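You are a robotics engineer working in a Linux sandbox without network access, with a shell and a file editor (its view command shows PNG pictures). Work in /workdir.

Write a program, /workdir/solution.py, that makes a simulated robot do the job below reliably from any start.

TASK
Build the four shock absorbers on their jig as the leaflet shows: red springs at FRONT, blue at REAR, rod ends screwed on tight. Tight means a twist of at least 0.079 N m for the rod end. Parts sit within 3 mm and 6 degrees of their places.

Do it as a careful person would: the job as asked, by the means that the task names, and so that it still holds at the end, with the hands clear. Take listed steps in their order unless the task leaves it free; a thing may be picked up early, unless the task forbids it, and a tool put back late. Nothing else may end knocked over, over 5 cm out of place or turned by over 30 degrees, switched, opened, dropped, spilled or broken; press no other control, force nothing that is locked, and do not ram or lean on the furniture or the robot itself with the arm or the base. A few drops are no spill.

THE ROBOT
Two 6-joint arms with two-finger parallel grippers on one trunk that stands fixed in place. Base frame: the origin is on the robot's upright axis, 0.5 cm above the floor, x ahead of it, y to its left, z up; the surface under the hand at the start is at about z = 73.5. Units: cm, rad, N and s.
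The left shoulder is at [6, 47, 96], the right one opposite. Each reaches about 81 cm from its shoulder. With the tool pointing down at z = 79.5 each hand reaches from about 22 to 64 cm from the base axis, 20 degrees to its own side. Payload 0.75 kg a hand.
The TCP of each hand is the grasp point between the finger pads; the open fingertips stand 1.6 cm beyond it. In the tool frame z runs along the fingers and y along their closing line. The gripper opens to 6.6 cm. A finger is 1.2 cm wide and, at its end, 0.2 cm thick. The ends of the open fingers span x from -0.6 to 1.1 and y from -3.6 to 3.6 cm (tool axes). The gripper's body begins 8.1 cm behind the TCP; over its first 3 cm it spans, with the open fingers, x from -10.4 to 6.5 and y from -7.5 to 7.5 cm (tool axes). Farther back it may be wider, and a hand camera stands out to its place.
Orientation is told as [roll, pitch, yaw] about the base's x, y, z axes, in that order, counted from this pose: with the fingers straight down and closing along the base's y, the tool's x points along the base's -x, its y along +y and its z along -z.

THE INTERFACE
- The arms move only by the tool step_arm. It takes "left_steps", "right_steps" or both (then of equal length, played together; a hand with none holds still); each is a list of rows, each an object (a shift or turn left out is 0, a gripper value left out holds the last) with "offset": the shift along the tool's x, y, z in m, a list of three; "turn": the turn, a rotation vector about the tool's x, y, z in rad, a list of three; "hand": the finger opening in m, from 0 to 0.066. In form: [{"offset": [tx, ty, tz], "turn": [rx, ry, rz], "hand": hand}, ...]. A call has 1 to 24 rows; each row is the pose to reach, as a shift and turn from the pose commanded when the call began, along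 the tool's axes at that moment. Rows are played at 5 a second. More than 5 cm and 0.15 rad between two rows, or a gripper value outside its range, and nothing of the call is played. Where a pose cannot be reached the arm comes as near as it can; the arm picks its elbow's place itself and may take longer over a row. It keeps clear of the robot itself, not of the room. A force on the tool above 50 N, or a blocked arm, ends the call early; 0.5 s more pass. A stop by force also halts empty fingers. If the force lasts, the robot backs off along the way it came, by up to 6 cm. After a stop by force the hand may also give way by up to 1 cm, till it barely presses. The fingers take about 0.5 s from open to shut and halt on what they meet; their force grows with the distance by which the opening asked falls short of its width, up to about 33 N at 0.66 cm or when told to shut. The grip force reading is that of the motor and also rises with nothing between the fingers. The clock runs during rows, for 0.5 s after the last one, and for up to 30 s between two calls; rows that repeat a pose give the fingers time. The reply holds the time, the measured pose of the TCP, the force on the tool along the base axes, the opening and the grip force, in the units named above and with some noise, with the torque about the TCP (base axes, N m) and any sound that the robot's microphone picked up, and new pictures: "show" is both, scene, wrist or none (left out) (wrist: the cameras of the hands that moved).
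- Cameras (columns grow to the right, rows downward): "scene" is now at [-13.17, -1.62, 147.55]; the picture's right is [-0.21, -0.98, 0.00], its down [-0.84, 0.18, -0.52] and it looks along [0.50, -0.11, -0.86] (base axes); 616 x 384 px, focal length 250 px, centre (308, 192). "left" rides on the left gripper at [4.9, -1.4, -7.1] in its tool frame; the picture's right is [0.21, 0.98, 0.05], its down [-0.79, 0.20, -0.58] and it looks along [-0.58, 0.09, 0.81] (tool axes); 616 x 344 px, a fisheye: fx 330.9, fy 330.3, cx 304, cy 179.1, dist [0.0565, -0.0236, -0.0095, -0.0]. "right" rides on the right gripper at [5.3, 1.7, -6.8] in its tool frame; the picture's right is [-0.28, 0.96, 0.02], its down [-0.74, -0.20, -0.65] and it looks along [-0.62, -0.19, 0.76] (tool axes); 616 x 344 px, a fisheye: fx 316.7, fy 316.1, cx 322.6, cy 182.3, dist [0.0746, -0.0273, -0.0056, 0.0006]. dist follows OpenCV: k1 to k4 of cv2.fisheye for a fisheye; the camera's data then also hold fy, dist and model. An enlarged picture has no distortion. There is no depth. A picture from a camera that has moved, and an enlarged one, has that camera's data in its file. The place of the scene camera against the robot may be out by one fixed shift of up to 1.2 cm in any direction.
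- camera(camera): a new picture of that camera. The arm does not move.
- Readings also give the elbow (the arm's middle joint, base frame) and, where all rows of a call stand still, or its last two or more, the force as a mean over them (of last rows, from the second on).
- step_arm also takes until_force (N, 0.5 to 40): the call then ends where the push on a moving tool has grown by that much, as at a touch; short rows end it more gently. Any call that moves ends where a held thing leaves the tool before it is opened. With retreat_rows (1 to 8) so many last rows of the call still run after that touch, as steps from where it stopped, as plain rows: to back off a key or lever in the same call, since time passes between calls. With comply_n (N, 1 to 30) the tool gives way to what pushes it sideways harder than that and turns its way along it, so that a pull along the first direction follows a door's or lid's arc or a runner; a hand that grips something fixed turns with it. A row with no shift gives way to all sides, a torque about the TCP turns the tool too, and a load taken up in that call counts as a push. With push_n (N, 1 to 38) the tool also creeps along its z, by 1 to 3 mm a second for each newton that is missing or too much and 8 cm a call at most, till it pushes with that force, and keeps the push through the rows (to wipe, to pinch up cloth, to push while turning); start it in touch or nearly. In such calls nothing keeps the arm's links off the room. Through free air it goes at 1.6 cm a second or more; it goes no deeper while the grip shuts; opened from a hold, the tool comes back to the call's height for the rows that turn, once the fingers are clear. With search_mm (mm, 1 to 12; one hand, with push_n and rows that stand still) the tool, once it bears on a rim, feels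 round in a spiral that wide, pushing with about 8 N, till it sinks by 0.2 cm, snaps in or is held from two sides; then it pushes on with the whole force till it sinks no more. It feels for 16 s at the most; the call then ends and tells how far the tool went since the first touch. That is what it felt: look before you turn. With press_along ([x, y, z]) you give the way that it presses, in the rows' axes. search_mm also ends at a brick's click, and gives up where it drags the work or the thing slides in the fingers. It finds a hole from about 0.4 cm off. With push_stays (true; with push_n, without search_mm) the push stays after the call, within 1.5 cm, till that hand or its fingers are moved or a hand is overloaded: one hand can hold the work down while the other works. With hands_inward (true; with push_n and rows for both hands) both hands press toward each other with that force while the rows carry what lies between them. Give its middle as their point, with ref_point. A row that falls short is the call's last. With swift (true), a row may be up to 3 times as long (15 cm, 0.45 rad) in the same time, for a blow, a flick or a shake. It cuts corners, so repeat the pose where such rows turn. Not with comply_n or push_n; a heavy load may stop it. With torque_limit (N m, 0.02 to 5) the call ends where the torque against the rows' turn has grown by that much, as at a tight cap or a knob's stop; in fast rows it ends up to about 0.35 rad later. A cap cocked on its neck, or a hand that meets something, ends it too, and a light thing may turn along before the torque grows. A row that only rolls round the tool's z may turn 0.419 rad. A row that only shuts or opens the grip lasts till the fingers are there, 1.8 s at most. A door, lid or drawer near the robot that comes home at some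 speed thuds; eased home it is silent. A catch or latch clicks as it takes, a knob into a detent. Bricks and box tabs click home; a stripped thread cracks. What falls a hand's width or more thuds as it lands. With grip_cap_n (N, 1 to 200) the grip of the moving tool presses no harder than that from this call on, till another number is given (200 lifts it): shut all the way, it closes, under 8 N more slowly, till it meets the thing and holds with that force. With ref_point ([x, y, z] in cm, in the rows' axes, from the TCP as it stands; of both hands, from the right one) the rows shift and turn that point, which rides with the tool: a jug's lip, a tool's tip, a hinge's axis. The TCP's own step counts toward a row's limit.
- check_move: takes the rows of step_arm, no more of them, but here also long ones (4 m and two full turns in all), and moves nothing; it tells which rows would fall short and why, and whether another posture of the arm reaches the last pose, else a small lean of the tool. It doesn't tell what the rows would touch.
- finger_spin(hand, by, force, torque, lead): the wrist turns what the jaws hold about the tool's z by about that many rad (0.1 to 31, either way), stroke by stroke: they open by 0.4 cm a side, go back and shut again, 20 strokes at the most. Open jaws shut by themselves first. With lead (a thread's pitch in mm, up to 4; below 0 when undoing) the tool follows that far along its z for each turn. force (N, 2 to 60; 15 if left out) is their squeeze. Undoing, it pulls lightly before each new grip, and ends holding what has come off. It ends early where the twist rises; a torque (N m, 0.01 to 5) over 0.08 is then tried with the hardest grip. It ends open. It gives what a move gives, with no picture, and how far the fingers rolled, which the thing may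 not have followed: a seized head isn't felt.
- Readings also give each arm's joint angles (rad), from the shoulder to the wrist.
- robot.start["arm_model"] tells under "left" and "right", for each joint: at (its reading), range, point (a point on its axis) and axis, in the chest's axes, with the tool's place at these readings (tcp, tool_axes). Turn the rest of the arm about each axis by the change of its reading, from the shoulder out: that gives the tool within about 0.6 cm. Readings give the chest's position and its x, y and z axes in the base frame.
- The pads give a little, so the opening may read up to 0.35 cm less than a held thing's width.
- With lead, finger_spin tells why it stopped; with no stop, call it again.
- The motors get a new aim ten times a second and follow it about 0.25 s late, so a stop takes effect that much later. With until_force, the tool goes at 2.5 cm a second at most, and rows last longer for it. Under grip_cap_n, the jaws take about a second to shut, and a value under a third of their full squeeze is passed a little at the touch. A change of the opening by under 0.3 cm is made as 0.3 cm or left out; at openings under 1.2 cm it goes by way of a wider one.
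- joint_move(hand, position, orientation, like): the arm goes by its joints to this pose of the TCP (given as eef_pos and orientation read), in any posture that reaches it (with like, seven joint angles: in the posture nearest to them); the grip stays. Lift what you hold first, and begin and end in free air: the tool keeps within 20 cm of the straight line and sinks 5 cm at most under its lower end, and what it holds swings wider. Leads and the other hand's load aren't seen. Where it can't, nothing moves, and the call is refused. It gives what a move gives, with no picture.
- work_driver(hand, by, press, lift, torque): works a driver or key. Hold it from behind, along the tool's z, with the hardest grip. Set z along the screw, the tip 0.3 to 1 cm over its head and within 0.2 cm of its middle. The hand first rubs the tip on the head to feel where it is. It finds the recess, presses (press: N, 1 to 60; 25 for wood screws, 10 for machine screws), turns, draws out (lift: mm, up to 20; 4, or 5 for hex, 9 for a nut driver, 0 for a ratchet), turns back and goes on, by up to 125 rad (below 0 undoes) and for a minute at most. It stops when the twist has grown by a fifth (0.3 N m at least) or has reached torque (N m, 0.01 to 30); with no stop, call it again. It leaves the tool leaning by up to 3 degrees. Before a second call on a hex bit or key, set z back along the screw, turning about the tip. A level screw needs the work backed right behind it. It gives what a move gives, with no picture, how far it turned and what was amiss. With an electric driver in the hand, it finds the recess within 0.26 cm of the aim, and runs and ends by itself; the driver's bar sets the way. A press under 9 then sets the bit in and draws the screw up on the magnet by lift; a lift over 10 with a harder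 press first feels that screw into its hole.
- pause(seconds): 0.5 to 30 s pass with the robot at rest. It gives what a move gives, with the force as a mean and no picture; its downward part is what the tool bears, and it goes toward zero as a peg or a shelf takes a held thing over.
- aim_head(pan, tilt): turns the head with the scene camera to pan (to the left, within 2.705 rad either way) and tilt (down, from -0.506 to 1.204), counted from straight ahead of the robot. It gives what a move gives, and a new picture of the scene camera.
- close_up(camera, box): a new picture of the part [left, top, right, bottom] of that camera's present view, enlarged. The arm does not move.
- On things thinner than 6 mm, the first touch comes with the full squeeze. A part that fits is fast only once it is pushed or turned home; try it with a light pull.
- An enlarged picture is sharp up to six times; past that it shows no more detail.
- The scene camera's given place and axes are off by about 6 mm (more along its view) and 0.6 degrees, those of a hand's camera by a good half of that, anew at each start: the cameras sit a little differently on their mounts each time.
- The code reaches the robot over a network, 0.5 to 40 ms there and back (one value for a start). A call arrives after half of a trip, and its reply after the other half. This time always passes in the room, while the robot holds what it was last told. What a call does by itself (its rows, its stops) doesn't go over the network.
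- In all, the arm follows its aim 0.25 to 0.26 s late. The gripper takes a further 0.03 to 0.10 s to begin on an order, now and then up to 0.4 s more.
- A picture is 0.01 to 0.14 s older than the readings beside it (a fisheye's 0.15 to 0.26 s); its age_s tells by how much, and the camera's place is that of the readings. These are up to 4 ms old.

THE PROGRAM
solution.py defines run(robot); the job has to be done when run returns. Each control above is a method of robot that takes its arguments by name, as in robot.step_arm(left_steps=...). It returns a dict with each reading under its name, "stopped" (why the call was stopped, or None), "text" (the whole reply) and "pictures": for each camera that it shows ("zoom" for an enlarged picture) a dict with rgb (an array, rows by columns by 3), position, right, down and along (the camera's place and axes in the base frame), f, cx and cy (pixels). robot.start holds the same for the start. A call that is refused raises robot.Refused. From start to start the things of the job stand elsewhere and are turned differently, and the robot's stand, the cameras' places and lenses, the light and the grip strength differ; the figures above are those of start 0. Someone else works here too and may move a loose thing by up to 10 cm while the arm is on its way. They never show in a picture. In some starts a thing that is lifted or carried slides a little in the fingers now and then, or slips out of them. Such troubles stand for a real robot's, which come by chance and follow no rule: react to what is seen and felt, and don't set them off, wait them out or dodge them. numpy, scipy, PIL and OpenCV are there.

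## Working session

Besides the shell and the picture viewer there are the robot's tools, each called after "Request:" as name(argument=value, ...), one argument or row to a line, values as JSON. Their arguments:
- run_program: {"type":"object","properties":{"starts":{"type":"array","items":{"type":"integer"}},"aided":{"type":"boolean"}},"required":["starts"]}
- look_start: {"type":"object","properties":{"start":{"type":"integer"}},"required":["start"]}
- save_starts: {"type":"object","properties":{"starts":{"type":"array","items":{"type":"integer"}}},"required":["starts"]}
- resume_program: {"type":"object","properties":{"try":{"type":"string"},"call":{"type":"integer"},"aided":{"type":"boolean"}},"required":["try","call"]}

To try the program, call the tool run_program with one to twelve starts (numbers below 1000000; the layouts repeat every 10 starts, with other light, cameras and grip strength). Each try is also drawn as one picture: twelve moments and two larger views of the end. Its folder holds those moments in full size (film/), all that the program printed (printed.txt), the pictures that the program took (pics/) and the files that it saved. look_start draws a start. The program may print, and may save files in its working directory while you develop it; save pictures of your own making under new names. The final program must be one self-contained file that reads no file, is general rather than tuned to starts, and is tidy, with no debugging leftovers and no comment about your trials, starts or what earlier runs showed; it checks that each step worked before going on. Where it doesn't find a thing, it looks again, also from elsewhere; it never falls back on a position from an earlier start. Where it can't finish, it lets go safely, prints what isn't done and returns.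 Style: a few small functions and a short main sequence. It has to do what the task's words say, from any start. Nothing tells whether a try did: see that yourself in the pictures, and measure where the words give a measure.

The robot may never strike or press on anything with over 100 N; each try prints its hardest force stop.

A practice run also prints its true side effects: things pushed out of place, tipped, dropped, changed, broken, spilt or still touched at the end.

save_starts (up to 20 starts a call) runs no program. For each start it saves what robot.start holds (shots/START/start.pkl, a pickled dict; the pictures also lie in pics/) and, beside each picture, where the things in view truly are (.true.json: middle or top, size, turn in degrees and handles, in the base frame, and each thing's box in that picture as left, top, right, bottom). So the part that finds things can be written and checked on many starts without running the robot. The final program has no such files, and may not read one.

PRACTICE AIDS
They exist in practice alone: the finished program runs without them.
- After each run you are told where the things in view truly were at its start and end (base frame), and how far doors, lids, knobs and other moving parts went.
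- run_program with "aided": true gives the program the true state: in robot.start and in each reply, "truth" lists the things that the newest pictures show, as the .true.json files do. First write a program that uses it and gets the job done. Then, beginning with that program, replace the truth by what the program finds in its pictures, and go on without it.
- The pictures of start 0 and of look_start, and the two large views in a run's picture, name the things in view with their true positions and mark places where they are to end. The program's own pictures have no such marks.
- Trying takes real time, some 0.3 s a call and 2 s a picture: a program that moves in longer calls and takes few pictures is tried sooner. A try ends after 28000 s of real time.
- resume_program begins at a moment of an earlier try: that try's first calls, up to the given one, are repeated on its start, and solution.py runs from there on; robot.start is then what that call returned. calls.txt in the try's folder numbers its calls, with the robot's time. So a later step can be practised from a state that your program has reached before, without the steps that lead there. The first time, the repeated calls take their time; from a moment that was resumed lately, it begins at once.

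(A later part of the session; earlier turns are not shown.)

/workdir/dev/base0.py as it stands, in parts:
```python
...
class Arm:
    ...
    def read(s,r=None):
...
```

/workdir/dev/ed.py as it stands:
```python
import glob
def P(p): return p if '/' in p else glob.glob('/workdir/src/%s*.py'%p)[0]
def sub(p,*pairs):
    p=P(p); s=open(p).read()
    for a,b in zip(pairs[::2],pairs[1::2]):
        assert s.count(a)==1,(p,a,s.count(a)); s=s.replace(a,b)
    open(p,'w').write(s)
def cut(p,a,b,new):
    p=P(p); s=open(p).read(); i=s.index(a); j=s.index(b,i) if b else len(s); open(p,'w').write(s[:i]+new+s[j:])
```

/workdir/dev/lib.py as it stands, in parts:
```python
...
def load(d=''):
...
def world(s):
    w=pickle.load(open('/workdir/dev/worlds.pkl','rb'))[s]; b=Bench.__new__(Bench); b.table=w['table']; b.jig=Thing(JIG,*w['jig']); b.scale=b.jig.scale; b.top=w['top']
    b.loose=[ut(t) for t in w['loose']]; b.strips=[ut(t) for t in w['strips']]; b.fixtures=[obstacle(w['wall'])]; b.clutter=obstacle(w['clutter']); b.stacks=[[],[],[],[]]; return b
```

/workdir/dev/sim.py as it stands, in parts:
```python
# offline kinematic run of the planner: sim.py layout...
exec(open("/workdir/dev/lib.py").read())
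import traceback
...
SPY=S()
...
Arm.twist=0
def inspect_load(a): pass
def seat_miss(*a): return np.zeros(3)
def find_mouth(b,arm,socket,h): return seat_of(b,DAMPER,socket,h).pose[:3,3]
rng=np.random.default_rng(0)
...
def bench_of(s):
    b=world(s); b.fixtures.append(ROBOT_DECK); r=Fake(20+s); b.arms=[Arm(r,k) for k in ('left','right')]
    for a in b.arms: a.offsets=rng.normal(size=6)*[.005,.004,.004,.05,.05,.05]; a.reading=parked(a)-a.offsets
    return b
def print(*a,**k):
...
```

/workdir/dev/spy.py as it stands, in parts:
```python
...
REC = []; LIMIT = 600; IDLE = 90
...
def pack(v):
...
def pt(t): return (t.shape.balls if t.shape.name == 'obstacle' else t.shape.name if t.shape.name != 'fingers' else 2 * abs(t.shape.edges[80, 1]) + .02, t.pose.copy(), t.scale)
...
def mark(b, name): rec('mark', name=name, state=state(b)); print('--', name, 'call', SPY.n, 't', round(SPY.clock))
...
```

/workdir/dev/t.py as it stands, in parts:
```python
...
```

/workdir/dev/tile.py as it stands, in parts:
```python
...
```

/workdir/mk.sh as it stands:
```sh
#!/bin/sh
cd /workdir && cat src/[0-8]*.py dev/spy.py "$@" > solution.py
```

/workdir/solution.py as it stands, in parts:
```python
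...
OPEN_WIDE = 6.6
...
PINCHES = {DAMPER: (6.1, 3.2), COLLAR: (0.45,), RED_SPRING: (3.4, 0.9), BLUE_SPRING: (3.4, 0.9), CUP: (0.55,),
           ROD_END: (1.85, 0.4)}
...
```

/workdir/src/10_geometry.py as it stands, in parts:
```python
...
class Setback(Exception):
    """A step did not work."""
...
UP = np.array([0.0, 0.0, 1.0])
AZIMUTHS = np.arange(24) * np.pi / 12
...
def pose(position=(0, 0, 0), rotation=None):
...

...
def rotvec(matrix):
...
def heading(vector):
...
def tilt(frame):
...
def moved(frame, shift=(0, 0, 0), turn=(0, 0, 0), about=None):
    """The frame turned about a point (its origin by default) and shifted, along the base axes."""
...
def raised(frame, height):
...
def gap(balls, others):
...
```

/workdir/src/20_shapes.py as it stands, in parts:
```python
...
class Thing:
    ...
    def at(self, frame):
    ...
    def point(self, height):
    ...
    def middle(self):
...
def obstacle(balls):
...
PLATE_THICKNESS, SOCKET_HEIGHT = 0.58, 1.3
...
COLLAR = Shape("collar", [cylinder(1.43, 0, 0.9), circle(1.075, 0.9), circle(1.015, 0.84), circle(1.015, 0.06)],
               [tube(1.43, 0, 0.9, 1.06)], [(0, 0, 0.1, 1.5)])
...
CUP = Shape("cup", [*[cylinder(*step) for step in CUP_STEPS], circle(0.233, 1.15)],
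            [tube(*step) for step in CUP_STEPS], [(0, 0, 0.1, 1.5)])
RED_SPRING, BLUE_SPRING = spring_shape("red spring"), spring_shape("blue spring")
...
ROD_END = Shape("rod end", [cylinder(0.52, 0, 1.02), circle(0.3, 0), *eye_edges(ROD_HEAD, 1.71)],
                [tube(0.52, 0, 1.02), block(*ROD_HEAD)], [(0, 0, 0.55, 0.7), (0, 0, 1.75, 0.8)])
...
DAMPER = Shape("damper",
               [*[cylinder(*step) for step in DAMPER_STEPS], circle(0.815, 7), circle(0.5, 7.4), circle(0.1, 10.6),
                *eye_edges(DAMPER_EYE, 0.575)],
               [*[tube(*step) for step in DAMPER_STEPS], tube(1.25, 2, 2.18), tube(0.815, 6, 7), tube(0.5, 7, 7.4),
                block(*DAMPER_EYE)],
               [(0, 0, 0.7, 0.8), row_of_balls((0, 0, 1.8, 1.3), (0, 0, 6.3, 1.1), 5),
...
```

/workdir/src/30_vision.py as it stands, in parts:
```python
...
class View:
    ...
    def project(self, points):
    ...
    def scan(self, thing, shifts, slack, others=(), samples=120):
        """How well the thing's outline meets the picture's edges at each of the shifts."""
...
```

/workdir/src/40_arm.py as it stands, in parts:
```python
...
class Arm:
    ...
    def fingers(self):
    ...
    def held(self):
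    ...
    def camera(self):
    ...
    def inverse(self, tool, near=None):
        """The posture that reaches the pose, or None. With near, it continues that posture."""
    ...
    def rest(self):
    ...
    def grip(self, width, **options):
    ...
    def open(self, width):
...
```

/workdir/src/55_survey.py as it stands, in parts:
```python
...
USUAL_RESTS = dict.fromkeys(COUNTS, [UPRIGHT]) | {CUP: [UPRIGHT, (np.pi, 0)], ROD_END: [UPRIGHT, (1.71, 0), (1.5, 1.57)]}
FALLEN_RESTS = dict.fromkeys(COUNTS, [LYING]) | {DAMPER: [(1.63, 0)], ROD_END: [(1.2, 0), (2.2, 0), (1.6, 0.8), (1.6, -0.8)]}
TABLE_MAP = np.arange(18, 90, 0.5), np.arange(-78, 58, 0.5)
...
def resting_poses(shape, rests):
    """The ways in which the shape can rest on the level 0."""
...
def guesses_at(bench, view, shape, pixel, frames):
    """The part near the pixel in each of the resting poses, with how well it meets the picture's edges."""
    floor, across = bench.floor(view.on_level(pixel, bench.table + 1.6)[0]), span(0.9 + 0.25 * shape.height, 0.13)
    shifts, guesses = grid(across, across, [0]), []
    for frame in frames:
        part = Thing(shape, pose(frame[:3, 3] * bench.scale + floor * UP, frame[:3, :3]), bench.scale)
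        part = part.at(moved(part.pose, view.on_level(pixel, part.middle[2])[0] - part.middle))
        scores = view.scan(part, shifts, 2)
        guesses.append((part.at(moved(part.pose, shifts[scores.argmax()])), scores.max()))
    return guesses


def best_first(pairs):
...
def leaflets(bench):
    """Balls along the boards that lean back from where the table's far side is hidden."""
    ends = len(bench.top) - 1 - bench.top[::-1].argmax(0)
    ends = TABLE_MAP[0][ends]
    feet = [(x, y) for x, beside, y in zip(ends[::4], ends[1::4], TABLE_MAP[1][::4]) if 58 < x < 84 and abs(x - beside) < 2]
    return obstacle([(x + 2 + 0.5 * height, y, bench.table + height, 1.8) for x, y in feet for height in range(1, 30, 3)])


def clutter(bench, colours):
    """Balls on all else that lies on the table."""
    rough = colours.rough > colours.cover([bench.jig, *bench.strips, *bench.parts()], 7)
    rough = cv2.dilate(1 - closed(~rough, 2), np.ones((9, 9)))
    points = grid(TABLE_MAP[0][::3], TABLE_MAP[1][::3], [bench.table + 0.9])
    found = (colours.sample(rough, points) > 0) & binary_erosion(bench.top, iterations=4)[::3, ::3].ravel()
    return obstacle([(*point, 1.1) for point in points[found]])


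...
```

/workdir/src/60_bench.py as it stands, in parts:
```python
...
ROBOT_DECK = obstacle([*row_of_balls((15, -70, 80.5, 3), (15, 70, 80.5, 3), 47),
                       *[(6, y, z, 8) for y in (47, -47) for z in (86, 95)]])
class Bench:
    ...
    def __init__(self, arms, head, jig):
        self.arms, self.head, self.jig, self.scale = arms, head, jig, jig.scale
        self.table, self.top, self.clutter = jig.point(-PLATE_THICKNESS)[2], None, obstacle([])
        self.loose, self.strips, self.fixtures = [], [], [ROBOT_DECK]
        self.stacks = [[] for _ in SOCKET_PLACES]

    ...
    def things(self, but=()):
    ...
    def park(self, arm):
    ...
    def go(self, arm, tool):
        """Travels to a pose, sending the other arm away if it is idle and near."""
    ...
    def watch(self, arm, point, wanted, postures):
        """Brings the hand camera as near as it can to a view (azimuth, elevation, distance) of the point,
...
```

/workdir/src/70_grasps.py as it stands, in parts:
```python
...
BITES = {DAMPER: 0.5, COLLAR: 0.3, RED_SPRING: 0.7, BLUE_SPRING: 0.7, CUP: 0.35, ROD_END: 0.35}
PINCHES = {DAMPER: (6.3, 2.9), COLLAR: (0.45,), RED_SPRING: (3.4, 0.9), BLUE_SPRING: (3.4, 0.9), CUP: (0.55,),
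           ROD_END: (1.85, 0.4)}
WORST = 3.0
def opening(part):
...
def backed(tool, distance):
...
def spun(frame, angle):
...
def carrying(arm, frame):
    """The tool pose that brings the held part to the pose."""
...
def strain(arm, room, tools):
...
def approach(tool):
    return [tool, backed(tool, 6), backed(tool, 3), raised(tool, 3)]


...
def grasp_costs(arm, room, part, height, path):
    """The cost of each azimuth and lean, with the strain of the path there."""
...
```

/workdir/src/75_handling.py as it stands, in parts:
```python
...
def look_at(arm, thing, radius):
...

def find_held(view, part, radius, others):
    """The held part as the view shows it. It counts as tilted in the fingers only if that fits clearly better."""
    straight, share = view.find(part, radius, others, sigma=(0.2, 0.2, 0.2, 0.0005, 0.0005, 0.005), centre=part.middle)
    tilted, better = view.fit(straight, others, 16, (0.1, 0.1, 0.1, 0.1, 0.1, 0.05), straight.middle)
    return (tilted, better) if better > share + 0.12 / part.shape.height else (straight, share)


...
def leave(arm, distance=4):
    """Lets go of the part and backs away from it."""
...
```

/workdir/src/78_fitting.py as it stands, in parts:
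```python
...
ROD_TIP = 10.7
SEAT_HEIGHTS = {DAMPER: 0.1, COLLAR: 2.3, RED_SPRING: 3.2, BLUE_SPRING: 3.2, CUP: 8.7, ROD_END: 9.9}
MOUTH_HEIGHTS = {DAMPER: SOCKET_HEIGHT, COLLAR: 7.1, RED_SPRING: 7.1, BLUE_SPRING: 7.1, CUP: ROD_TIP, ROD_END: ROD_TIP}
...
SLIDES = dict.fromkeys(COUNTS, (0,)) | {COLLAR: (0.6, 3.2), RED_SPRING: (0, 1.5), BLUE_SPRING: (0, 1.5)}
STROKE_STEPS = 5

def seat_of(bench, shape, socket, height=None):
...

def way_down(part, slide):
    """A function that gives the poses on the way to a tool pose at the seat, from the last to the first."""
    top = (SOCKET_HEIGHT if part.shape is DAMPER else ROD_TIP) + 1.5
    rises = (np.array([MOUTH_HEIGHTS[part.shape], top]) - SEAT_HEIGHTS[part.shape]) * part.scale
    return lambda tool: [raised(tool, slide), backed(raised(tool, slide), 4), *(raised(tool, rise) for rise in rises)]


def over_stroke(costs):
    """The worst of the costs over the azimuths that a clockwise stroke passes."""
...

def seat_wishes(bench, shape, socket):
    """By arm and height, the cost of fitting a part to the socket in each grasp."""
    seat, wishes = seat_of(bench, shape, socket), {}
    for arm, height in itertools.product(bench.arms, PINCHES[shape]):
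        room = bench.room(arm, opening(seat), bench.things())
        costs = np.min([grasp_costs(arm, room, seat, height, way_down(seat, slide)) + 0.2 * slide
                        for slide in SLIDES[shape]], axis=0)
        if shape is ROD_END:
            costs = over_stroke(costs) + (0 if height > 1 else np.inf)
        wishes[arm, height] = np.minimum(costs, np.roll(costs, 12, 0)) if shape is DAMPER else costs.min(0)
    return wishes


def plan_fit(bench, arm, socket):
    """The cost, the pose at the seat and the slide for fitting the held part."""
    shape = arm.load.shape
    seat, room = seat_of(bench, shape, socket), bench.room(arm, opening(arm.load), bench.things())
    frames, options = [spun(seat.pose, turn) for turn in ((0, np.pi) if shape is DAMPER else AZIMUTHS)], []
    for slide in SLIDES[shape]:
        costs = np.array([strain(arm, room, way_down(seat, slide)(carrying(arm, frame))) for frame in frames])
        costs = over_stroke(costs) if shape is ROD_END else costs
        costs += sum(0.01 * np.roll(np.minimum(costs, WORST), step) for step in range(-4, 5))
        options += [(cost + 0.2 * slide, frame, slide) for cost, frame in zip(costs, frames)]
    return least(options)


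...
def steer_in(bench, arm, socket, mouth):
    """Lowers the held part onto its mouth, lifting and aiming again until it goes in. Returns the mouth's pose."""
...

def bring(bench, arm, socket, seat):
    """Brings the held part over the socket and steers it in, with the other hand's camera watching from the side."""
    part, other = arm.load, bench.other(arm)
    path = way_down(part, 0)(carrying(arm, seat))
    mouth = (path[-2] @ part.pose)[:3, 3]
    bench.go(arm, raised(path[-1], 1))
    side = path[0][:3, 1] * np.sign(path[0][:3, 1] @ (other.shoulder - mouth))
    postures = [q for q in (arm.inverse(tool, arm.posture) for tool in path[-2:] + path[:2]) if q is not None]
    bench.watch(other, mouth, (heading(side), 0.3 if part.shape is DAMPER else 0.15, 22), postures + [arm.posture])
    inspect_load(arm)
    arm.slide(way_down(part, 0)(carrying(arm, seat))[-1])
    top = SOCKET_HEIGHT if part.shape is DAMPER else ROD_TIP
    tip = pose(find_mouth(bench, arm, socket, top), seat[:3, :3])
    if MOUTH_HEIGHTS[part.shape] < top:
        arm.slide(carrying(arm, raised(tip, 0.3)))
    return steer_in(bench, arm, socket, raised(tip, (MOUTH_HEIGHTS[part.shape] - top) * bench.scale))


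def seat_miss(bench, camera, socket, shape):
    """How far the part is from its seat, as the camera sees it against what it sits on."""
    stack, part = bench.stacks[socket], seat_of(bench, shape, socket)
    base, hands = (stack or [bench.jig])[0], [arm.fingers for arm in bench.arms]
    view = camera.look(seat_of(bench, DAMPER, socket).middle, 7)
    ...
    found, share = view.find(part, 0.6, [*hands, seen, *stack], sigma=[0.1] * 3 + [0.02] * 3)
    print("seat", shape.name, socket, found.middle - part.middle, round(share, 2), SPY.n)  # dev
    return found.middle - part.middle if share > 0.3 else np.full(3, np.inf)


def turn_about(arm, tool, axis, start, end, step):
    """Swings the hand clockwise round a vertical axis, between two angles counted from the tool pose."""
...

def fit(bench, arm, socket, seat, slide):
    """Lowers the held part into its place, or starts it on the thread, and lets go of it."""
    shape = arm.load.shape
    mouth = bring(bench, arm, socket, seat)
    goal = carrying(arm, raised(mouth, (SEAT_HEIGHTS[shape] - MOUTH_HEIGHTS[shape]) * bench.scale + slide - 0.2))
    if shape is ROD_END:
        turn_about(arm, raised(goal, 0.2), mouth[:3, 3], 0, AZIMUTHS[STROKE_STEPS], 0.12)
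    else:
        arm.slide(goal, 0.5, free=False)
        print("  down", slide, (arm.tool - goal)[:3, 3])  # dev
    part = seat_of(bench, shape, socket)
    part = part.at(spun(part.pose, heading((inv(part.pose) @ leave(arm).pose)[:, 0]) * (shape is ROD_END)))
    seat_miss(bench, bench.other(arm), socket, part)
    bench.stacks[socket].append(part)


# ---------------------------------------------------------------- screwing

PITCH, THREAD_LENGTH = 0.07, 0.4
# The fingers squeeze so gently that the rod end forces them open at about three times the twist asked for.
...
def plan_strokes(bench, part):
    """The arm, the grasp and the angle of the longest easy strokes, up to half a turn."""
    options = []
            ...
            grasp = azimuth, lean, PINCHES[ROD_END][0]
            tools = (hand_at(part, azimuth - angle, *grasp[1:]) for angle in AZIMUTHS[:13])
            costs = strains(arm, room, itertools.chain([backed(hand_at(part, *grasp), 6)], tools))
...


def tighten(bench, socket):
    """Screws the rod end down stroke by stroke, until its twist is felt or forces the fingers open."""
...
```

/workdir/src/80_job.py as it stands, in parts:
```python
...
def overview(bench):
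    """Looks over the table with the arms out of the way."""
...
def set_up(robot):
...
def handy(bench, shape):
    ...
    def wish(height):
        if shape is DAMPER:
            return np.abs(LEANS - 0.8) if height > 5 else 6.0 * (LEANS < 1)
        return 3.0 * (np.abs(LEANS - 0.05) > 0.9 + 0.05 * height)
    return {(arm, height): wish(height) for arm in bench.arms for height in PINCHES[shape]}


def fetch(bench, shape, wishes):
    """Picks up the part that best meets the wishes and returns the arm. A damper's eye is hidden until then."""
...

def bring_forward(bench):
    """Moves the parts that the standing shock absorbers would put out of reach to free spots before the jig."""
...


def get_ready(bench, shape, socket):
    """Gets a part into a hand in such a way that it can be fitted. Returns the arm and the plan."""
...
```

View /workdir/dev/a.png

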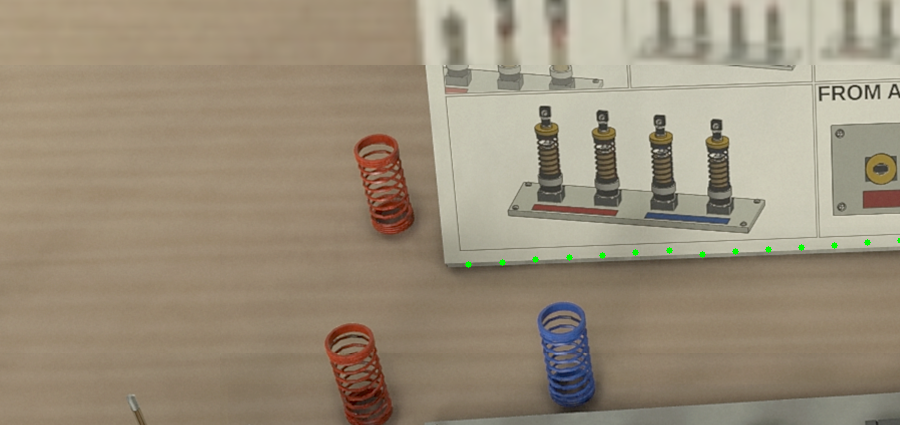

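```bash
cd /workdir/dev; python3 - <<'E'
from ed import *
cut('55','''    ends = len(bench.top) - 1''','''

def clutter''','''    ends = TABLE_MAP[0][len(bench.top) - 1 - bench.top[::-1].argmax(0)]
    inner = [i for i in range(3, len(ends) - 3) if 58 < ends[i] < 84 and np.ptp(ends[i - 3:i + 4]) < 3]
    return obstacle([(ends[i] + 2 + 0.5 * height, TABLE_MAP[1][i], bench.table + height, 1.8)
                     for i in inner if i % 4 == 0 or i - 1 not in inner or i + 1 not in inner
                     for height in range(1, 30, 3)])
''')
sub('70','''RED_SPRING: (3.4, 0.9), BLUE_SPRING: (3.4, 0.9), CUP: (0.55,),
           ROD_END''','''RED_SPRING: (3.4, 0.9, 5.3), BLUE_SPRING: (3.4, 0.9, 5.3),
           CUP: (0.55,), ROD_END''')
sub('/workdir/dev/lib.py',"b.fixtures=[obstacle(w['wall'])]","b.fixtures=[leaflets(b)]")
sub('78','''def seat_miss(bench, camera, socket, shape):''','''def seat_miss(bench, camera, socket, part):''',
'''    stack, part = bench.stacks[socket], seat_of(bench, shape, socket)
    base''','''    stack = bench.stacks[socket]
    base''','print("seat", shape.name,','print("seat", part.shape.name,')
E
OMP_NUM_THREADS=1 timeout 300 python3 t.py | cut -c1-200; (OMP_NUM_THREADS=1 timeout 500 python3 sim.py 0 1 2 3 4 > s1.txt 2>&1 & OMP_NUM_THREADS=1 timeout 500 python3 sim.py 5 6 7 8 9 > s2.txt 2>&1; wait); cat s1.txt s2.txt
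```

```text
[np.float64(30.582715706751745), np.float64(30.011471140215708), np.float64(19.971424586143073)] [-2.994 -1.609  0.2   -2.994 -1.773 -2.994] [2.994 1.408 2.851 2.994 2.139 2.994] [[-3.05433, 3.05433],

===== 0 
damper fw cup[ 55. -10.][1.7 0.  0. ] R0.55/26 put[34.  0.] f0.87 L6.3/34 p0.12 | f1.68 L6.3/34 p0.12 | f0.11 L6.3/26 p0.12 | f2.29 L6.3/43 pinf h0.99 R2.9/60 p0.12 | 
collar f0.18 R0.45/26 p0.31 | f0.18 R0.45/26 p0.25 | f0.88 R0.45/34 p0.85 | f0.19 R0.45/26 p0.12 | 
red spring f0.25 L3.4/37 p0.09 | f0.6 L5.3/54 p0.03 | f0.25 L3.4/34 p0.23 | f0.25 R3.4/32 p0.0 | 
cup f0.06 L0.55/26 p0.06 | f0.06 R0.55/26 p0.0 | f0.06 L0.55/26 p0.0 | f0.24 R0.55/34 p0.0 | 
rod end f0.07 R1.85/26 p0.18 L1.85/34 T105 | f0.13 R1.85/17 p0.06 R1.85/17 T165 | f2.63 R0.4/-46 pinf put[26.  0.] f0.06 L1.85/26 p0.12 L1.85/17 T135 | f5.04 R0.4/120 pinf h3.39 L1.85/-43 pinf put[34.  0.] f0.06 R1.85/26 p0.0 R1.85/0 T180 | t 1648 cpu 54 
===== 1 
damper fw coll[65. -8.][inf 0.2 0.2] R0.45/40 put[34.  0.] f0.95 R6.3/34 p0.12 | f0.45 R6.3/26 p0.12 | f0.89 L6.3/43 pinf h1.34 R2.9/69 p0.38 | f0.35 R6.3/37 p0.12 | 
collar f0.18 R0.45/26 p0.31 | f0.18 R0.45/26 p0.25 | f0.18 L0.45/26 p0.18 | f7.61 L0.45/40 pinf put[34.  0.] f0.18 R0.45/26 p0.12 | 
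red spring f0.42 L3.4/43 p0.18 | f0.87 L5.3/63 p0.07 | f0.78 L5.3/60 p0.22 | f2.06 L3.4/26 pinf put[34.  0.] f0.06 R3.4/26 p0.0 | 
cup f0.06 R0.55/26 p0.09 | f0.06 R0.55/26 p0.0 | f0.24 R0.55/34 p0.18 | f0.42 R0.55/46 p0.03 | 
rod end f0.25 R1.85/34 p0.21   narrow way left 0.52 0 R1.85/34 T90 | f0.06 R1.85/26 p0.12 R1.85/34 T135 | f0.79 R1.85/52 p0.4   narrow way right -0.7 0 FAIL the right arm finds no free way park | f5.04 R0.4/120 pinf h3.39 L1.85/-43 pinf put[34.  0.] f0.06 R1.85/26 p0.03 R1.85/0 T180 | t 1479 cpu 44 
===== 2 
damper fw rod [ 40. -30.][inf 4.3 4.3] R1.85/-49 put[34.  0.] f0.26 R6.3/29 p0.12 | f0.07 R2.9/29 p0.67   watch [1.   0.15 8.  ] | f0.64 L6.3/26 p0.12 | f0.61 R6.3/54 p0.12 | 
collar f0.18 R0.45/26 p0.23 | f0.18 R0.45/26 p0.23 | f0.18 R0.45/26 p0.32 | f0.18 R0.45/26 p0.12 | 
red spring f0.07 R5.3/26 p0.0 | f0.06 L3.4/26 p0.06 | f0.6 L5.3/52 p0.21 | f2.06 L3.4/26 pinf put[30. -4.] f0.06 R3.4/26 p0.0 | 
cup f0.06 R0.55/26 p0.0 | f0.06 R0.55/26 p0.0 | f0.06 R0.55/26 p0.09 | f0.06 R0.55/26 p0.0 | 
rod end f0.07 R1.85/26 p0.09 R1.85/34 T150 | f0.06 R1.85/26 p0.0 R1.85/0 T180 | f3.29 R0.4/-46 pinf put[34. -4.] f0.06 L1.85/26 p0.18 L1.85/34 T120 | f4.88 R0.4/54 pinf h12.2 L0.4/-172 pinf h1.97 R1.85/-26 p0.17   watch [0.8 0.3 8. ] R1.85/0 T180 | t 1588 cpu 85 
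===== 3 
damper f0.64 L6.3/26 p0.12 | f0.32 R6.3/34 p0.12 | f0.06 L6.3/26 p0.12 | f0.67 R6.3/52 p0.12 | 
collar f0.19 L0.45/26 p0.26 | f0.18 R0.45/26 p0.23 | f0.54 R0.45/43 p0.34 | f0.18 R0.45/26 p0.12 | 
red spring f0.06 L3.4/26 p0.04 | f0.06 L3.4/26 p0.0 | f0.24 L3.4/34 p0.14 | f0.6 L5.3/52 p0.21 | 
cup f0.06 L0.55/26 p0.0 | f0.06 R0.55/26 p0.0 | f0.24 R0.55/34 p0.15 | f0.06 R0.55/26 p0.0 | 
rod end f0.08 R1.85/26 p0.18 L1.85/34 T120 | f0.08 R1.85/26 p0.09 R1.85/17 T150 | f3.35 R0.4/-46 pinf put[34.  4.] f0.06 L1.85/26 p0.06 L1.85/17 T165 | f2.03 R1.85/89 p0.09   narrow way left -2.14 0 FAIL the left arm finds no free way park | t 1345 cpu 40 
===== 4 
damper fw red [60. -0.][inf 0.1 0.1] R3.4/37 put[34.  0.] fw cup[59. -9.][inf  0.  0.] R0.55/26 put[30. -4.] f1.13 L6.3/34 pinf h1.23 R2.9/60 p0.12 | f1.96 R6.3/72 p0.12   watch [ 0.8  0.  32. ] | f0.41 L6.3/26 p0.12 | f2.29 L6.3/43 pinf h0.99 R2.9/60 p0.12 | 
collar f0.18 R0.45/26 p0.33 | f0.18 R0.45/26 p0.31 | f0.55 R0.45/43 p0.36 | f0.18 R0.45/26 p0.12 | 
red spring f0.06 L3.4/26 p0.18 | f0.42 L3.4/43 p0.04 | f0.44 L5.3/43 p0.22 | f2.06 L3.4/26 pinf put[34.  0.] f0.06 R3.4/26 p0.0 | 
cup f0.06 L0.55/29 p0.12 | f0.06 R0.55/26 p0.0 | f0.06 L0.55/26 p0.0 | f0.06 R0.55/26 p0.0 | 
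rod end f0.06 R1.85/26 p0.21 R1.85/34 T120 | f0.06 R1.85/26 p0.06 R1.85/17 T165 | f3.25 R1.85/54 p5.04 put[34.  0.] f0.06 L1.85/26 p0.14 L1.85/34 T135 | f2.22 R1.85/97 p1.69   narrow way left -1.96 0 FAIL the left arm finds no free way park | t 1489 cpu 48 
===== 5 
damper f0.66 R6.3/26 p0.12 | f0.76 R6.3/43 p0.12 | f0.5 L6.3/26 p0.12 | f0.62 R6.3/52 p0.12 | 
collar f0.23 R0.45/26 p0.29 | f0.18 R0.45/26 p0.26 | f0.49 R0.45/34 p0.47 | f0.18 R0.45/26 p0.12 | 
red spring f0.06 L3.4/26 p0.18 | f0.06 L3.4/26 p0.0 | f0.24 R5.3/37 p0.0 | f2.06 L3.4/26 pinf put[34.  0.] f0.06 R3.4/26 p0.0 | 
cup f0.06 R0.55/26 p0.01 | f0.06 R0.55/26 p0.0 | f0.24 R0.55/34 p0.11 | f0.06 R0.55/26 p0.0 | 
rod end f0.07 R1.85/26 p0.18 R1.85/34 T120 | f0.07 R1.85/26 p0.06 R1.85/17 T165 | f0.44 R1.85/43 p0.24   narrow way right 0.28 0 L1.85/34 T120 | f2.29 R1.85/95 p0.14   narrow way left -1.67 0 FAIL the left arm finds no free way park | t 1370 cpu 41 
===== 6 
damper fw blue[67.  8.][4.9 0.2 0.2] L3.4/46 put[34.  0.] fw cup[62. -7.][6.6 0.1 0.1] R0.55/34 put[30. -4.] fw cup[61.  6.][inf 0.6 0.6] L0.55/37 put[30.  4.] f0.9 L6.3/43 p0.12 | f1.77 L6.3/43 p0.18 | f0.23 L6.3/26 p0.12 | f2.28 L6.3/52 pinf h1.57 R2.9/52 p0.27 | 
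collar f1.19 R0.45/43 p1.01 | f0.37 R0.45/34 p0.34 | f2.18 R0.45/26 pinf put[26.  0.] f0.18 L0.45/26 p0.12 | f0.18 R0.45/26 p0.15 | 
red spring f0.06 L3.4/26 p0.08 | f0.06 L3.4/26 p0.0 | f0.24 L5.3/34 p0.18 | f0.06 R3.4/26 p0.05 | 
cup f0.06 L0.55/26 p0.06 | f0.24 L0.55/34 p0.12 | f0.06 L0.55/26 p0.0 | f0.06 R0.55/26 p0.03 | 
rod end f2.07 R1.85/26 pinf put[34.  0.] f0.06 L1.85/26 p0.21 L1.85/34 T105 | f0.43 R1.85/43 p0.22   narrow way right 0.17 0 L1.85/52 T90 | f2.37 R0.4/-46 pinf put[30. -4.] f0.06 L1.85/26 p0.12 L1.85/17 T135 | f2.18 R1.85/92 p0.21   narrow way left -1.8 0 FAIL the left arm finds no free way park | t 1564 cpu 41 
===== 7 
damper f0.07 R6.3/26 p0.0 | f0.1 R6.3/26 p0.0   watch [ 2.  0. 24.] | f0.16 R6.3/17 p0.12 | f0.05 R6.3/26 p0.0   watch [ 0.8  0.  16. ] | 
collar f0.18 R0.45/26 p0.31 | f0.18 R0.45/26 p0.31 | f0.18 R0.45/26 p0.24 | f0.18 R0.45/26 p0.12 | 
red spring f0.24 R3.4/34 p0.03 | f0.6 L3.4/52 p0.21 | f0.07 R3.4/26 p0.0 | f0.43 R5.3/40 p0.03 | 
cup f0.06 R0.55/26 p0.0 | f0.06 R0.55/26 p0.0 | f0.06 R0.55/26 p0.0 | f0.12 R0.55/17 p0.0 | 
rod end f2.03 R1.85/60 p0.03   narrow way left -2.02 0 FAIL the left arm finds no free way park | f2.15 R1.85/60 p0.05 FAIL cannot reach turn_about | f2.81 R0.4/-46 pinf put[ 42. -12.] f0.06 R1.85/26 p0.06 R1.85/17 T150 | f2.68 R1.85/-43 p0.21   watch [ 2.2  0.  24. ] R1.85/0 T180 | t 1144 cpu 51 
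===== 8 
damper fw blue[60. -2.][2.9 0.1 0.1] R3.4/37 put[34.  0.] fw cup[ 57. -11.][inf  0.  0.] R0.55/26 put[30.  4.] f0.77 R6.3/43 p0.12 | f2.13 L6.3/52 p0.85 | f0.76 L6.3/34 p0.12 | f2.29 L6.3/43 pinf h1.09 R2.9/60 p0.12 | 
collar f0.18 R0.45/26 p0.26 | f0.18 R0.45/26 p0.23 | f0.19 L0.45/29 p0.15 | f0.36 R0.45/32 p0.12 | 
red spring f0.24 L3.4/34 p0.16 | f0.1 L3.4/26 p0.03 | f0.06 R3.4/26 p0.01 | f2.12 L5.3/60 p1.1 | 
cup f0.06 L0.55/26 p0.19 | f0.06 R0.55/26 p0.0 | f0.06 L0.55/26 p0.03 | f0.06 R0.55/26 p0.0 | 
rod end f0.07 R1.85/26 p0.15 R1.85/34 T120 | f0.13 R1.85/17 p0.03 R1.85/0 T180 | f2.85 R0.4/52 pinf h8.59 L0.4/172 pinf h2.53 R1.85/34 p0.24 L1.85/34 T120 | f2.03 R1.85/-60 p0.24   watch [0.8 0.3 8. ] R1.85/0 T180 | t 1598 cpu 65 
===== 9 
damper f0.65 L6.3/26 p0.12 | f1.5 L6.3/34 pinf h1.18 R2.9/60 p0.12 | f0.06 L6.3/26 p0.02 | f2.28 L6.3/52 pinf h0.86 R2.9/60 p0.12 | 
collar f0.18 L0.45/26 p0.28 | f0.18 R0.45/26 p0.28 | f0.37 L0.45/34 p0.12 | f0.18 R0.45/26 p0.12 | 
red spring f0.07 L3.4/26 p0.04 | f0.42 L3.4/43 p0.05 | f0.24 L3.4/34 p0.15 | f2.25 L5.3/60 p0.22 | 
cup f0.06 L0.55/26 p0.0 | f0.06 R0.55/26 p0.0 | f0.42 R0.55/43 p0.21 | f0.13 R0.55/26 p0.0 | 
rod end f0.43 R1.85/43 p0.21   narrow way right -0.13 0 FAIL the right arm finds no free way park | f0.08 R1.85/26 p0.15 R1.85/34 T120 | f2.37 R0.4/-46 pinf put[34.  0.] f0.06 L1.85/26 p0.06 L1.85/17 T180 | f5.04 R0.4/117 pinf h3.41 L1.85/-34 pinf put[34.  0.] f0.06 R1.85/26 p0.06 R1.85/0 T180 | t 1444 cpu 52 
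```

```bash
cd /workdir/dev; df -h /workdir | tail -1; du -sh ../runs; cat spy.py exp.py res.py v.py m4.py
```

```text
/dev/vda        252G  2.9G   79G   4% /
1.2G	../runs
# ---- development only
import pickle, time, traceback
REC = []; LIMIT = 600; IDLE = 90
def rec(tag, **kw):
    REC.append(dict(tag=tag, call=SPY.n, clock=SPY.clock, **kw))
class Spy:
    def __init__(s, robot):
        s._r = robot; s.start = robot.start; s.Refused = robot.Refused; s.n = 0; s.truth = []; s.clock = 0; s.seen = []; s.calls = []
    def __getattr__(s, name):
        def call(**kw):
            s.last = time.time(); r = getattr(s._r, name)(**kw); s.n += 1; s.clock = r.get('clock', s.clock)
            if r.get('pictures') and r.get('truth') is not None: s.truth = r['truth']; s.seen += r['truth']
            if name == 'close_up': s.cam = kw['camera']
            else: s.calls.append((s.n, name, kw, {k: v for k, v in r.items() if k not in ('pictures', 'truth')}))
            return r
        return call
def pack(v):
    if not hasattr(v, 'packed'): v.packed = dict(png=cv2.imencode('.jpg', v.rgb, [cv2.IMWRITE_JPEG_QUALITY, 95, cv2.IMWRITE_JPEG_SAMPLING_FACTOR, cv2.IMWRITE_JPEG_SAMPLING_FACTOR_444])[1], f=v.focal, cx=v.centre[0], cy=v.centre[1], camera=v.camera.copy())
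    return v.packed
def pt(t): return (t.shape.balls if t.shape.name == 'obstacle' else t.shape.name if t.shape.name != 'fingers' else 2 * abs(t.shape.edges[80, 1]) + .02, t.pose.copy(), t.scale)
_find = View.find
def find_spy(s, thing, radius, others=(), depth=0.0, **o):
    r = _find(s, thing, radius, others, depth, **o)
    rec('find', view=pack(s), cam=SPY.cam, thing=pt(thing), found=pt(r[0]), share=r[1], others=[pt(t) for t in others], radius=radius, depth=depth, o=o, truth=SPY.truth)
    return r
View.find = find_spy
def state(b):
    arms = [{k: (pt(v) if isinstance(v, Thing) else v) for k, v in vars(a).items() if k not in ('robot', 'reply')} for a in b.arms]
    return pickle.dumps(dict(arms=arms, lens=b.head.lens, cam=b.head.whole.camera, jig=pt(b.jig), table=b.table, loose=[pt(t) for t in b.loose], fixtures=[pt(t) for t in b.fixtures], stacks=[[pt(t) for t in s] for s in b.stacks], n=SPY.n, top=b.top, clutter=pt(b.clutter), strips=[pt(t) for t in b.strips]))
def mark(b, name): rec('mark', name=name, state=state(b)); print('--', name, 'call', SPY.n, 't', round(SPY.clock))
def ut(p): return obstacle(p[0]) if p and isinstance(p[0], np.ndarray) else p and Thing({s.name: s for s in globals().values() if isinstance(s, Shape)}[p[0]] if isinstance(p[0], str) else fingers_shape(p[0]), p[1].copy(), p[2])
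def restore(robot, text):
    import base64, zlib
    s = pickle.loads(zlib.decompress(base64.b64decode(text))); b = Bench.__new__(Bench); b.arms = []; SPY.n = s['n']; r = robot.start
    for d in s['arms']:
        a = Arm.__new__(Arm); vars(a).update(d); a.robot = robot; a.load = ut(a.load); a.reply = r; a.lens['rgb'] = np.zeros((344, 616, 3), np.uint8); b.arms.append(a)
    b.head = Head.__new__(Head); b.head.robot = robot; b.head.lens = s['lens']; s['lens']['rgb'] = np.full((384, 616, 3), 128, np.uint8); b.head.whole = View(s['lens'], s['cam'])
    b.jig = ut(s['jig']); b.scale = b.jig.scale; b.table = s['table']; b.loose = [ut(p) for p in s['loose']]; b.fixtures = [ut(p) for p in s['fixtures']]; b.stacks = [[ut(p) for p in x] for x in s['stacks']]
    b.top = s['top']; b.clutter = ut(s['clutter']); b.strips = [ut(p) for p in s['strips']]
    return b
def run(robot):
    global SPY
    np.set_printoptions(precision=2, suppress=True, linewidth=200)
    SPY = Spy(robot); t0 = time.time()
    SPY.last = t0
    import threading, _thread, os
    def dog():
        stop = threading.Event()
        while time.time() - SPY.last < IDLE and time.time() - t0 < LIMIT: stop.wait(2)
        _thread.interrupt_main(); stop.wait(20); os._exit(1)
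    threading.Thread(target=dog, daemon=True).start()
    try: main(SPY)
    except BaseException: print(traceback.format_exc()[-700:])
    finally:
        pickle.dump((REC, SPY.calls), open('log.pkl', 'wb')); print('real time', round(time.time() - t0), 'cpu', round(time.process_time()), 'sim', round(SPY.clock))
def shot(tag,cam,point,r,**kw):
    v=cam.look(point,r); rec(tag,view=pack(v),point=point,side=getattr(cam,'side','scene'),**kw); return v
# usage: res.py runprefix markname -> dev/state.py
import sys,pickle,glob,zlib,base64
d=sorted(glob.glob('/workdir/runs/'+sys.argv[1]+'*/log.pkl'))[-1]; R,C=pickle.load(open(d,'rb'))
m=[r for r in R if r['tag']=='mark' and r['name']==sys.argv[2]][-1]; s=pickle.loads(m['state'])
for l in [s['lens']]+[a['lens'] for a in s['arms']]: l['rgb']=None
open('/workdir/dev/state.py','w').write('STATE=%r\n'%base64.b64encode(zlib.compress(pickle.dumps(s))))
print('try',d.split('/')[-2],'call',s['n'])
# v.py run call0 call1 [name]
from lib import *
R,C=load(sys.argv[1]); calls=eval(sys.argv[2]); rs=[r for r in R if r['call'] in calls and 'view' in r]
ims=[]; size=int(sys.argv[3]) if len(sys.argv)>3 else 400
for c in sorted({r['call'] for r in rs}):
    g=[r for r in rs if r['call']==c]; v=unpack(g[0]['view']); k=size/v.size.max(); im=cv2.resize(gm(v),None,fx=k,fy=k,interpolation=cv2.INTER_AREA)
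    for r,col in zip([r for r in g if 'found' in r],[(0,255,0),(255,0,255),(0,255,255),(255,255,0)]):
        for u in (v.project(v.outline(ut(r['found']),[ut(o) for o in r.get('others',())])[0])+.5)*k:
            if 0<=u[0]<im.shape[1] and 0<=u[1]<im.shape[0] and len(sys.argv)<5: im[int(u[1]),int(u[0])]=col
    cam=g[0].get('cam',g[0].get('side',''))
    if cam!='scene' and v.camera[2,1]>0: im=im[::-1,::-1].copy()
    cv2.putText(im,'%d %s '%(c,cam[:1])+' '.join('%.2f'%r.get('share',0) for r in g),(3,14),0,.5,(255,0,255),1); ims.append(im)
tile(ims,'a.png',2000//size)
LIMIT=900
def main(robot):
    b=set_up(robot); overview(b); k=3; REC.clear(); print([b.missing(s) for s in COUNTS]); mark(b,'calibrated')
    for shape in (DAMPER,COLLAR,BLUE_SPRING,CUP):
        arm,plan=get_ready(b,shape,k); mark(b,'ready '+shape.name); fit(b,arm,k,*plan); mark(b,shape.name)
    b.loose=[t for t in b.loose if t.shape is not ROD_END or tilt(t.pose)<.2]
    arm,plan=get_ready(b,ROD_END,k); mark(b,'ready rod end'); bring(b,arm,k,plan[0]); mark(b,'brought')
```

```bash
cd /workdir/dev; python3 - <<'E'
from ed import *
sub('70','return [tool, backed(tool, 6), backed(tool, 3), raised(tool, 3)]','return [backed(tool, 6), tool, backed(tool, 3), raised(tool, 3)]')
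cut('78','def way_down','def seat_wishes','''def way_down(seat, tool, slide=0):
    """The tool poses from above the socket to the one at the seat, and on till the hand is clear."""
    top = (SOCKET_HEIGHT if seat.shape is DAMPER else ROD_TIP) + 1.5
    rises = (np.array([top, MOUTH_HEIGHTS[seat.shape]]) - SEAT_HEIGHTS[seat.shape]) * seat.scale
    tools = [raised(tool, rise) for rise in (*rises, slide)]
    if seat.shape is ROD_END:
        tools += [moved(tool, turn=-share * FIRST_TURN * UP, about=seat.middle) for share in (0.33, 0.67, 1)]
    return [*tools, backed(tools[-1], 4)]


''')
sub('78','STROKE_STEPS = 5','FIRST_TURN = 1.3',
'''grasp_costs(arm, room, seat, height, way_down(seat, slide)) + 0.2 * slide
                        for slide in SLIDES[shape]], axis=0)
        if shape is ROD_END:
            costs = over_stroke(costs) + (0 if height > 1 else np.inf)
''','''grasp_costs(arm, room, seat, height, lambda tool: way_down(seat, tool, slide)) + 0.2 * slide
                        for slide in SLIDES[shape]], axis=0)
''','''        costs = np.array([strain(arm, room, way_down(seat, slide)(carrying(arm, frame))) for frame in frames])
        costs = over_stroke(costs) if shape is ROD_END else costs
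''','''        costs = np.array([strain(arm, room, way_down(seat, carrying(arm, frame), slide)) for frame in frames])
''','options += [(cost + 0.2 * slide, frame, slide) for','options += [(cost + 0.2 * slide, seat.at(frame), slide) for',
'"""The cost, the pose at the seat and the slide','"""The cost, the seat and the slide')
cut('78','def bring','def seat_miss','''def bring(bench, arm, socket, seat):
    """Brings the held part over the socket and steers it in, with the other hand's camera watching from the side."""
    shape, other, path = seat.shape, bench.other(arm), way_down(seat, carrying(arm, seat.pose))
    mouth, top = (path[1] @ arm.load.pose)[:3, 3], SOCKET_HEIGHT if shape is DAMPER else ROD_TIP
    bench.go(arm, raised(path[0], 1))
    side = path[0][:3, 1] * np.sign(path[0][:3, 1] @ (other.shoulder - mouth))
    postures = [q for q in (arm.inverse(tool, arm.posture) for tool in (*path[1:3], backed(path[2], 4))) if q is not None]
    bench.watch(other, mouth, (heading(side), 0.3 if shape is DAMPER else 0.15, 22), postures + [arm.posture])
    inspect_load(arm)
    arm.slide(way_down(seat, carrying(arm, seat.pose))[0])
    tip = pose(find_mouth(bench, arm, socket, top), seat.pose[:3, :3])
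    if MOUTH_HEIGHTS[shape] < top:
        arm.slide(carrying(arm, raised(tip, 0.3)))
    return steer_in(bench, arm, socket, raised(tip, (MOUTH_HEIGHTS[shape] - top) * bench.scale))


''')
cut('78','def fit(','''

# ---------------------------------------------------------------- screwing''','''def fit(bench, arm, socket, seat, slide):
    """Lowers the held part into its place, or starts it on the thread, and lets go of it."""
    shape, other = seat.shape, bench.other(arm)
    mouth = bring(bench, arm, socket, seat)
    goal = carrying(arm, raised(mouth, (SEAT_HEIGHTS[shape] - MOUTH_HEIGHTS[shape]) * bench.scale + slide - 0.2))
    if shape is ROD_END:
        bench.park(other)
        turn_about(arm, raised(goal, 0.2), mouth[:3, 3], 0, FIRST_TURN, 0.12)
        seat = seat.at(spun(seat.pose, -FIRST_TURN))
    else:
        arm.slide(goal, 0.5, free=False)
        print("  down", slide, (arm.tool - goal)[:3, 3])  # dev
    leave(arm)
    seat_miss(bench, arm if shape is ROD_END else other, socket, seat)
    bench.stacks[socket].append(seat)
''')
sub('78','for angle in AZIMUTHS[:13])','for angle in AZIMUTHS[:11])',', up to half a turn."""',', short of half a turn."""',
'''    for arm, height in itertools.product(bench.arms, PINCHES[shape]):
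        room = bench.room(arm, opening(seat), bench.things())
''','''    for arm, height in itertools.product(bench.arms, PINCHES[shape]):
        room = bench.room(arm, opening(seat), bench.things())
''','''        wishes[arm, height] = np.minimum''','''        costs += np.inf if shape is ROD_END and height < 1 else 0
        wishes[arm, height] = np.minimum''')
sub('55','''        scores = view.scan(part, shifts, 2)
''','''        scores = view.scan(part, shifts, max(2, int(0.13 * view.focal / norm(part.middle - view.camera[:3, 3]))))
''')
sub('75','''def find_held(''','''def examine(bench, part):
    """The part as it rests, seen from close by."""
    arm = min(bench.arms, key=lambda arm: norm(arm.shoulder - part.middle))
    bench.watch(arm, part.middle, (heading(arm.shoulder - part.middle), 0.7, 18), [bench.other(arm).posture])
    view, frames = look_at(arm, part, 2), resting_poses(part.shape, USUAL_RESTS[part.shape] + FALLEN_RESTS[part.shape])
    guesses = best_first(guesses_at(bench, view, part.shape, view.project(part.middle), frames))
    found, share = best_first(view.fit(guess, [arm.fingers], 12, (0.3, 0.3, 0.2, 0.03, 0.03, 0.15), guess.middle)
                              for guess, _ in guesses[:15])[0]
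    rec("examine", view=pack(view), thing=pt(part), found=pt(found), share=share, cam=arm.side)  # dev
    print("examine", part.middle, found.middle - part.middle, np.degrees([tilt(part.pose), tilt(found.pose), norm(rotvec(inv(part.pose) @ found.pose))]).round(), round(share, 2), SPY.n)  # dev
    if share < 0.4:
        raise Setback(f"the {part.shape.name} is not where it was expected")
    return found


def find_held(''')
sub('60','self.loose, self.strips, self.fixtures = [], [], [ROBOT_DECK]','self.loose, self.examined, self.strips, self.fixtures = [], [], [], [ROBOT_DECK]')
sub('80','''    if shape is DAMPER:
        wishes = {key: wish.mean(0) for key, wish in wishes.items()}
''','''    if shape is DAMPER:
        wishes = {key: wish.mean(0) for key, wish in wishes.items()}
    for part in [part for part in bench.loose if part.shape is shape is ROD_END and part not in bench.examined]:
        bench.loose.remove(part)
        bench.examined.append(examine(bench, part))
        bench.loose.append(bench.examined[-1])
''')
open(P('80'),'a').write('''def withdraw(bench, arm):
    """Takes the hand away from what it was working on."""
    arm.rest()
    if arm.width < 0.25:
        arm.load = None
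    if arm.load:
        over_jig = gap(arm.held.at(pose([*arm.held.middle[:2], bench.table])).balls, bench.jig.balls) < 0
        clear = bench.table + (ROD_TIP * bench.scale if over_jig and arm.load.shape is not DAMPER else 1) + 2.5
        if arm.held.point(0)[2] < clear - 1:
            arm.slide(raised(arm.tool, clear - arm.held.point(0)[2]), free=False)
    elif gap(arm.fingers.balls, np.vstack([thing.balls for thing in bench.things()])) < 1.5:
        arm.grip(min(arm.width + 0.8, OPEN_WIDE))
        arm.slide(backed(arm.tool, 4), free=False)


def recover(bench):
    for arm in bench.arms:
        withdraw(bench, arm)
    if not any(arm.load for arm in bench.arms):
        overview(bench)


def put_on(bench, shape, socket):
    if not any(part.shape is shape for part in bench.stacks[socket]):
        if shape is DAMPER and not any(arm.load for arm in bench.arms):
            bring_forward(bench)
        arm, plan = get_ready(bench, shape, socket)
        mark(bench, f"ready {shape.name} {socket}")  # dev
        fit(bench, arm, socket, *plan)
    if shape is ROD_END:
        mark(bench, f"screw {socket}")  # dev
        tighten(bench, socket)


def persist(bench, shape, socket):
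    """Puts a part on, starting afresh after each setback."""
    for attempt in range(5):
        try:
            mark(bench, f"{shape.name} {socket} try {attempt}")  # dev
            if attempt or socket == 1:
                recover(bench)
            return put_on(bench, shape, socket)
        except Setback as setback:
            print(f"Setback: {setback}")
            print(traceback.format_exc())  # dev
    raise Setback(f"no {shape.name} could be fitted")


STEPS = [*itertools.product((DAMPER, COLLAR), (1, 2, 0, 3)), (RED_SPRING, 1), (RED_SPRING, 0), (BLUE_SPRING, 2),
         (BLUE_SPRING, 3), *itertools.product((CUP, ROD_END), (1, 2, 0, 3))]


''')
sub('/workdir/dev/spy.py','def rec(tag','''import builtins
LOG = open('log.txt', 'w')
def print(*a, **k):
    builtins.print(*a, **k, file=LOG, flush=True)
    if a and isinstance(a[0], str) and a[0].startswith(('Setback', '!', 'Not done', 'real')): builtins.print(str(a[0])[:110], *a[1:], '@', SPY.n, getattr(SPY, '__dict__').get('stage', ''))
def rec(tag''',"def mark(b, name): rec(","def mark(b, name): SPY.stage = name; rec(","b.top = s['top'];","b.examined = []; b.top = s['top'];",
"except BaseException: print(traceback.format_exc()[-700:])","except BaseException: print('!', traceback.format_exc()[-500:])")
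open('m5.py','w').write('''LIMIT=3600; IDLE=150
def main(robot):
    b=set_up(robot); REC.clear()
    for shape,k in STEPS: persist(b,shape,k)
    for a in b.arms: b.park(a)
    print('! done')
''')
sub('/workdir/dev/sim.py',"def inspect_load(a): pass","def inspect_load(a): pass\ndef mark(*a): pass\ndef examine(b,p): return p","b=world(s);","b=world(s); b.examined=[];")
E
(OMP_NUM_THREADS=1 timeout 550 python3 sim.py 1 2 3 4 > s1.txt 2>&1 & OMP_NUM_THREADS=1 timeout 550 python3 sim.py 6 7 8 9 > s2.txt 2>&1; wait); cat s1.txt s2.txt | grep -E "FAIL|rod end|Error|====|Trace"
```

```text
===== 1 
rod end f0.07 R1.85/26 p0.24 R1.85/34 T105 | f0.06 R1.85/26 p0.12 R1.85/34 T135 | f2.07 R1.85/26 pinf put[34.  0.] f0.06 L1.85/26 p0.21 L1.85/34 T90 | f5.04 R0.4/120 pinf h3.39 L1.85/-43 pinf put[34.  0.] f0.06 R1.85/26 p0.03 R1.85/0 T150 | t 1803 cpu 52 
===== 2 
rod end f0.07 R1.85/26 p0.09 R1.85/34 T150 | f0.06 R1.85/26 p0.0 R1.85/0 T150 | f3.29 R0.4/-46 pinf put[ 30. -20.] f0.06 R1.85/26 p0.24 L1.85/34 T120 | f4.88 R0.4/54 pinf h11.6 L0.4/-172 pinf h2.47 R1.85/26 p0.0 R1.85/0 T150 | t 1649 cpu 104 
===== 3 
rod end f0.08 R1.85/26 p0.18 L1.85/34 T120 | f0.08 R1.85/26 p0.07 R1.85/17 T150 | f3.35 R0.4/-46 pinf put[34.  4.] f0.06 L1.85/26 p0.06 L1.85/17 T150 | f2.03 R1.85/89 p0.15 R1.85/0 T150 | t 1546 cpu 51 
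===== 4 
rod end f0.06 R1.85/26 p0.21 R1.85/34 T120 | f0.06 R1.85/26 p0.06 R1.85/17 T150 | f3.01 R1.85/63 p4.1 h6.24 L0.4/120 pinf h1.15 R1.85/43 p0.24 L1.85/34 T135 | f2.16 R1.85/97 p0.13 R1.85/0 T150 | t 1693 cpu 71 
===== 6 
rod end f2.07 R1.85/26 pinf put[34.  0.] f0.06 L1.85/26 p0.21 L1.85/34 T105 | f0.43 R1.85/43 p0.22 L1.85/52 T90 | f2.37 R0.4/-46 pinf put[26.  0.] f0.06 L1.85/26 p0.12 L1.85/17 T135 | f2.27 R1.85/86 p0.15 R1.85/34 T105 | t 1884 cpu 69 
===== 7 
rod end f2.03 R1.85/60 p0.15 R1.85/0 T150 | f2.39 R1.85/63 p0.13 R1.85/0 T150 | f2.95 R1.85/-43 p0.63 R1.85/17 T150 | f3.52 R0.4/54 pinf h10.77 L0.4/-172 pinf h1.97 R1.85/-43 p0.15   watch [-0.8  0.  16. ] R1.85/0 T150 | t 1541 cpu 67 
===== 8 
rod end f0.07 R1.85/26 p0.15 R1.85/34 T120 | f0.13 R1.85/17 p0.03 R1.85/0 T150 | f2.45 R0.4/-46 pinf put[26.  4.] f0.06 L1.85/26 p0.18 L1.85/34 T120 | f2.03 R1.85/-60 p0.21 R1.85/0 T150 | t 1689 cpu 75 
===== 9 
rod end f0.43 R1.85/43 p0.21 L1.85/34 T120 | f0.08 R1.85/26 p0.15 R1.85/34 T120 | f2.37 R0.4/-46 pinf put[34.  0.] f0.06 L1.85/26 p0.06 L1.85/17 T150 | f5.04 R0.4/120 pinf h3.32 L1.85/-43 pinf put[34.  0.] f0.06 R1.85/26 p0.03 R1.85/0 T150 | t 1700 cpu 63 
```

```bash
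cd /workdir; ./mk.sh dev/m5.py; python3 -c "import ast;ast.parse(open('solution.py').read())"; python3 -m pyflakes solution.py 2>&1 | head
```

```text
python3.13: No module named pyflakes
```

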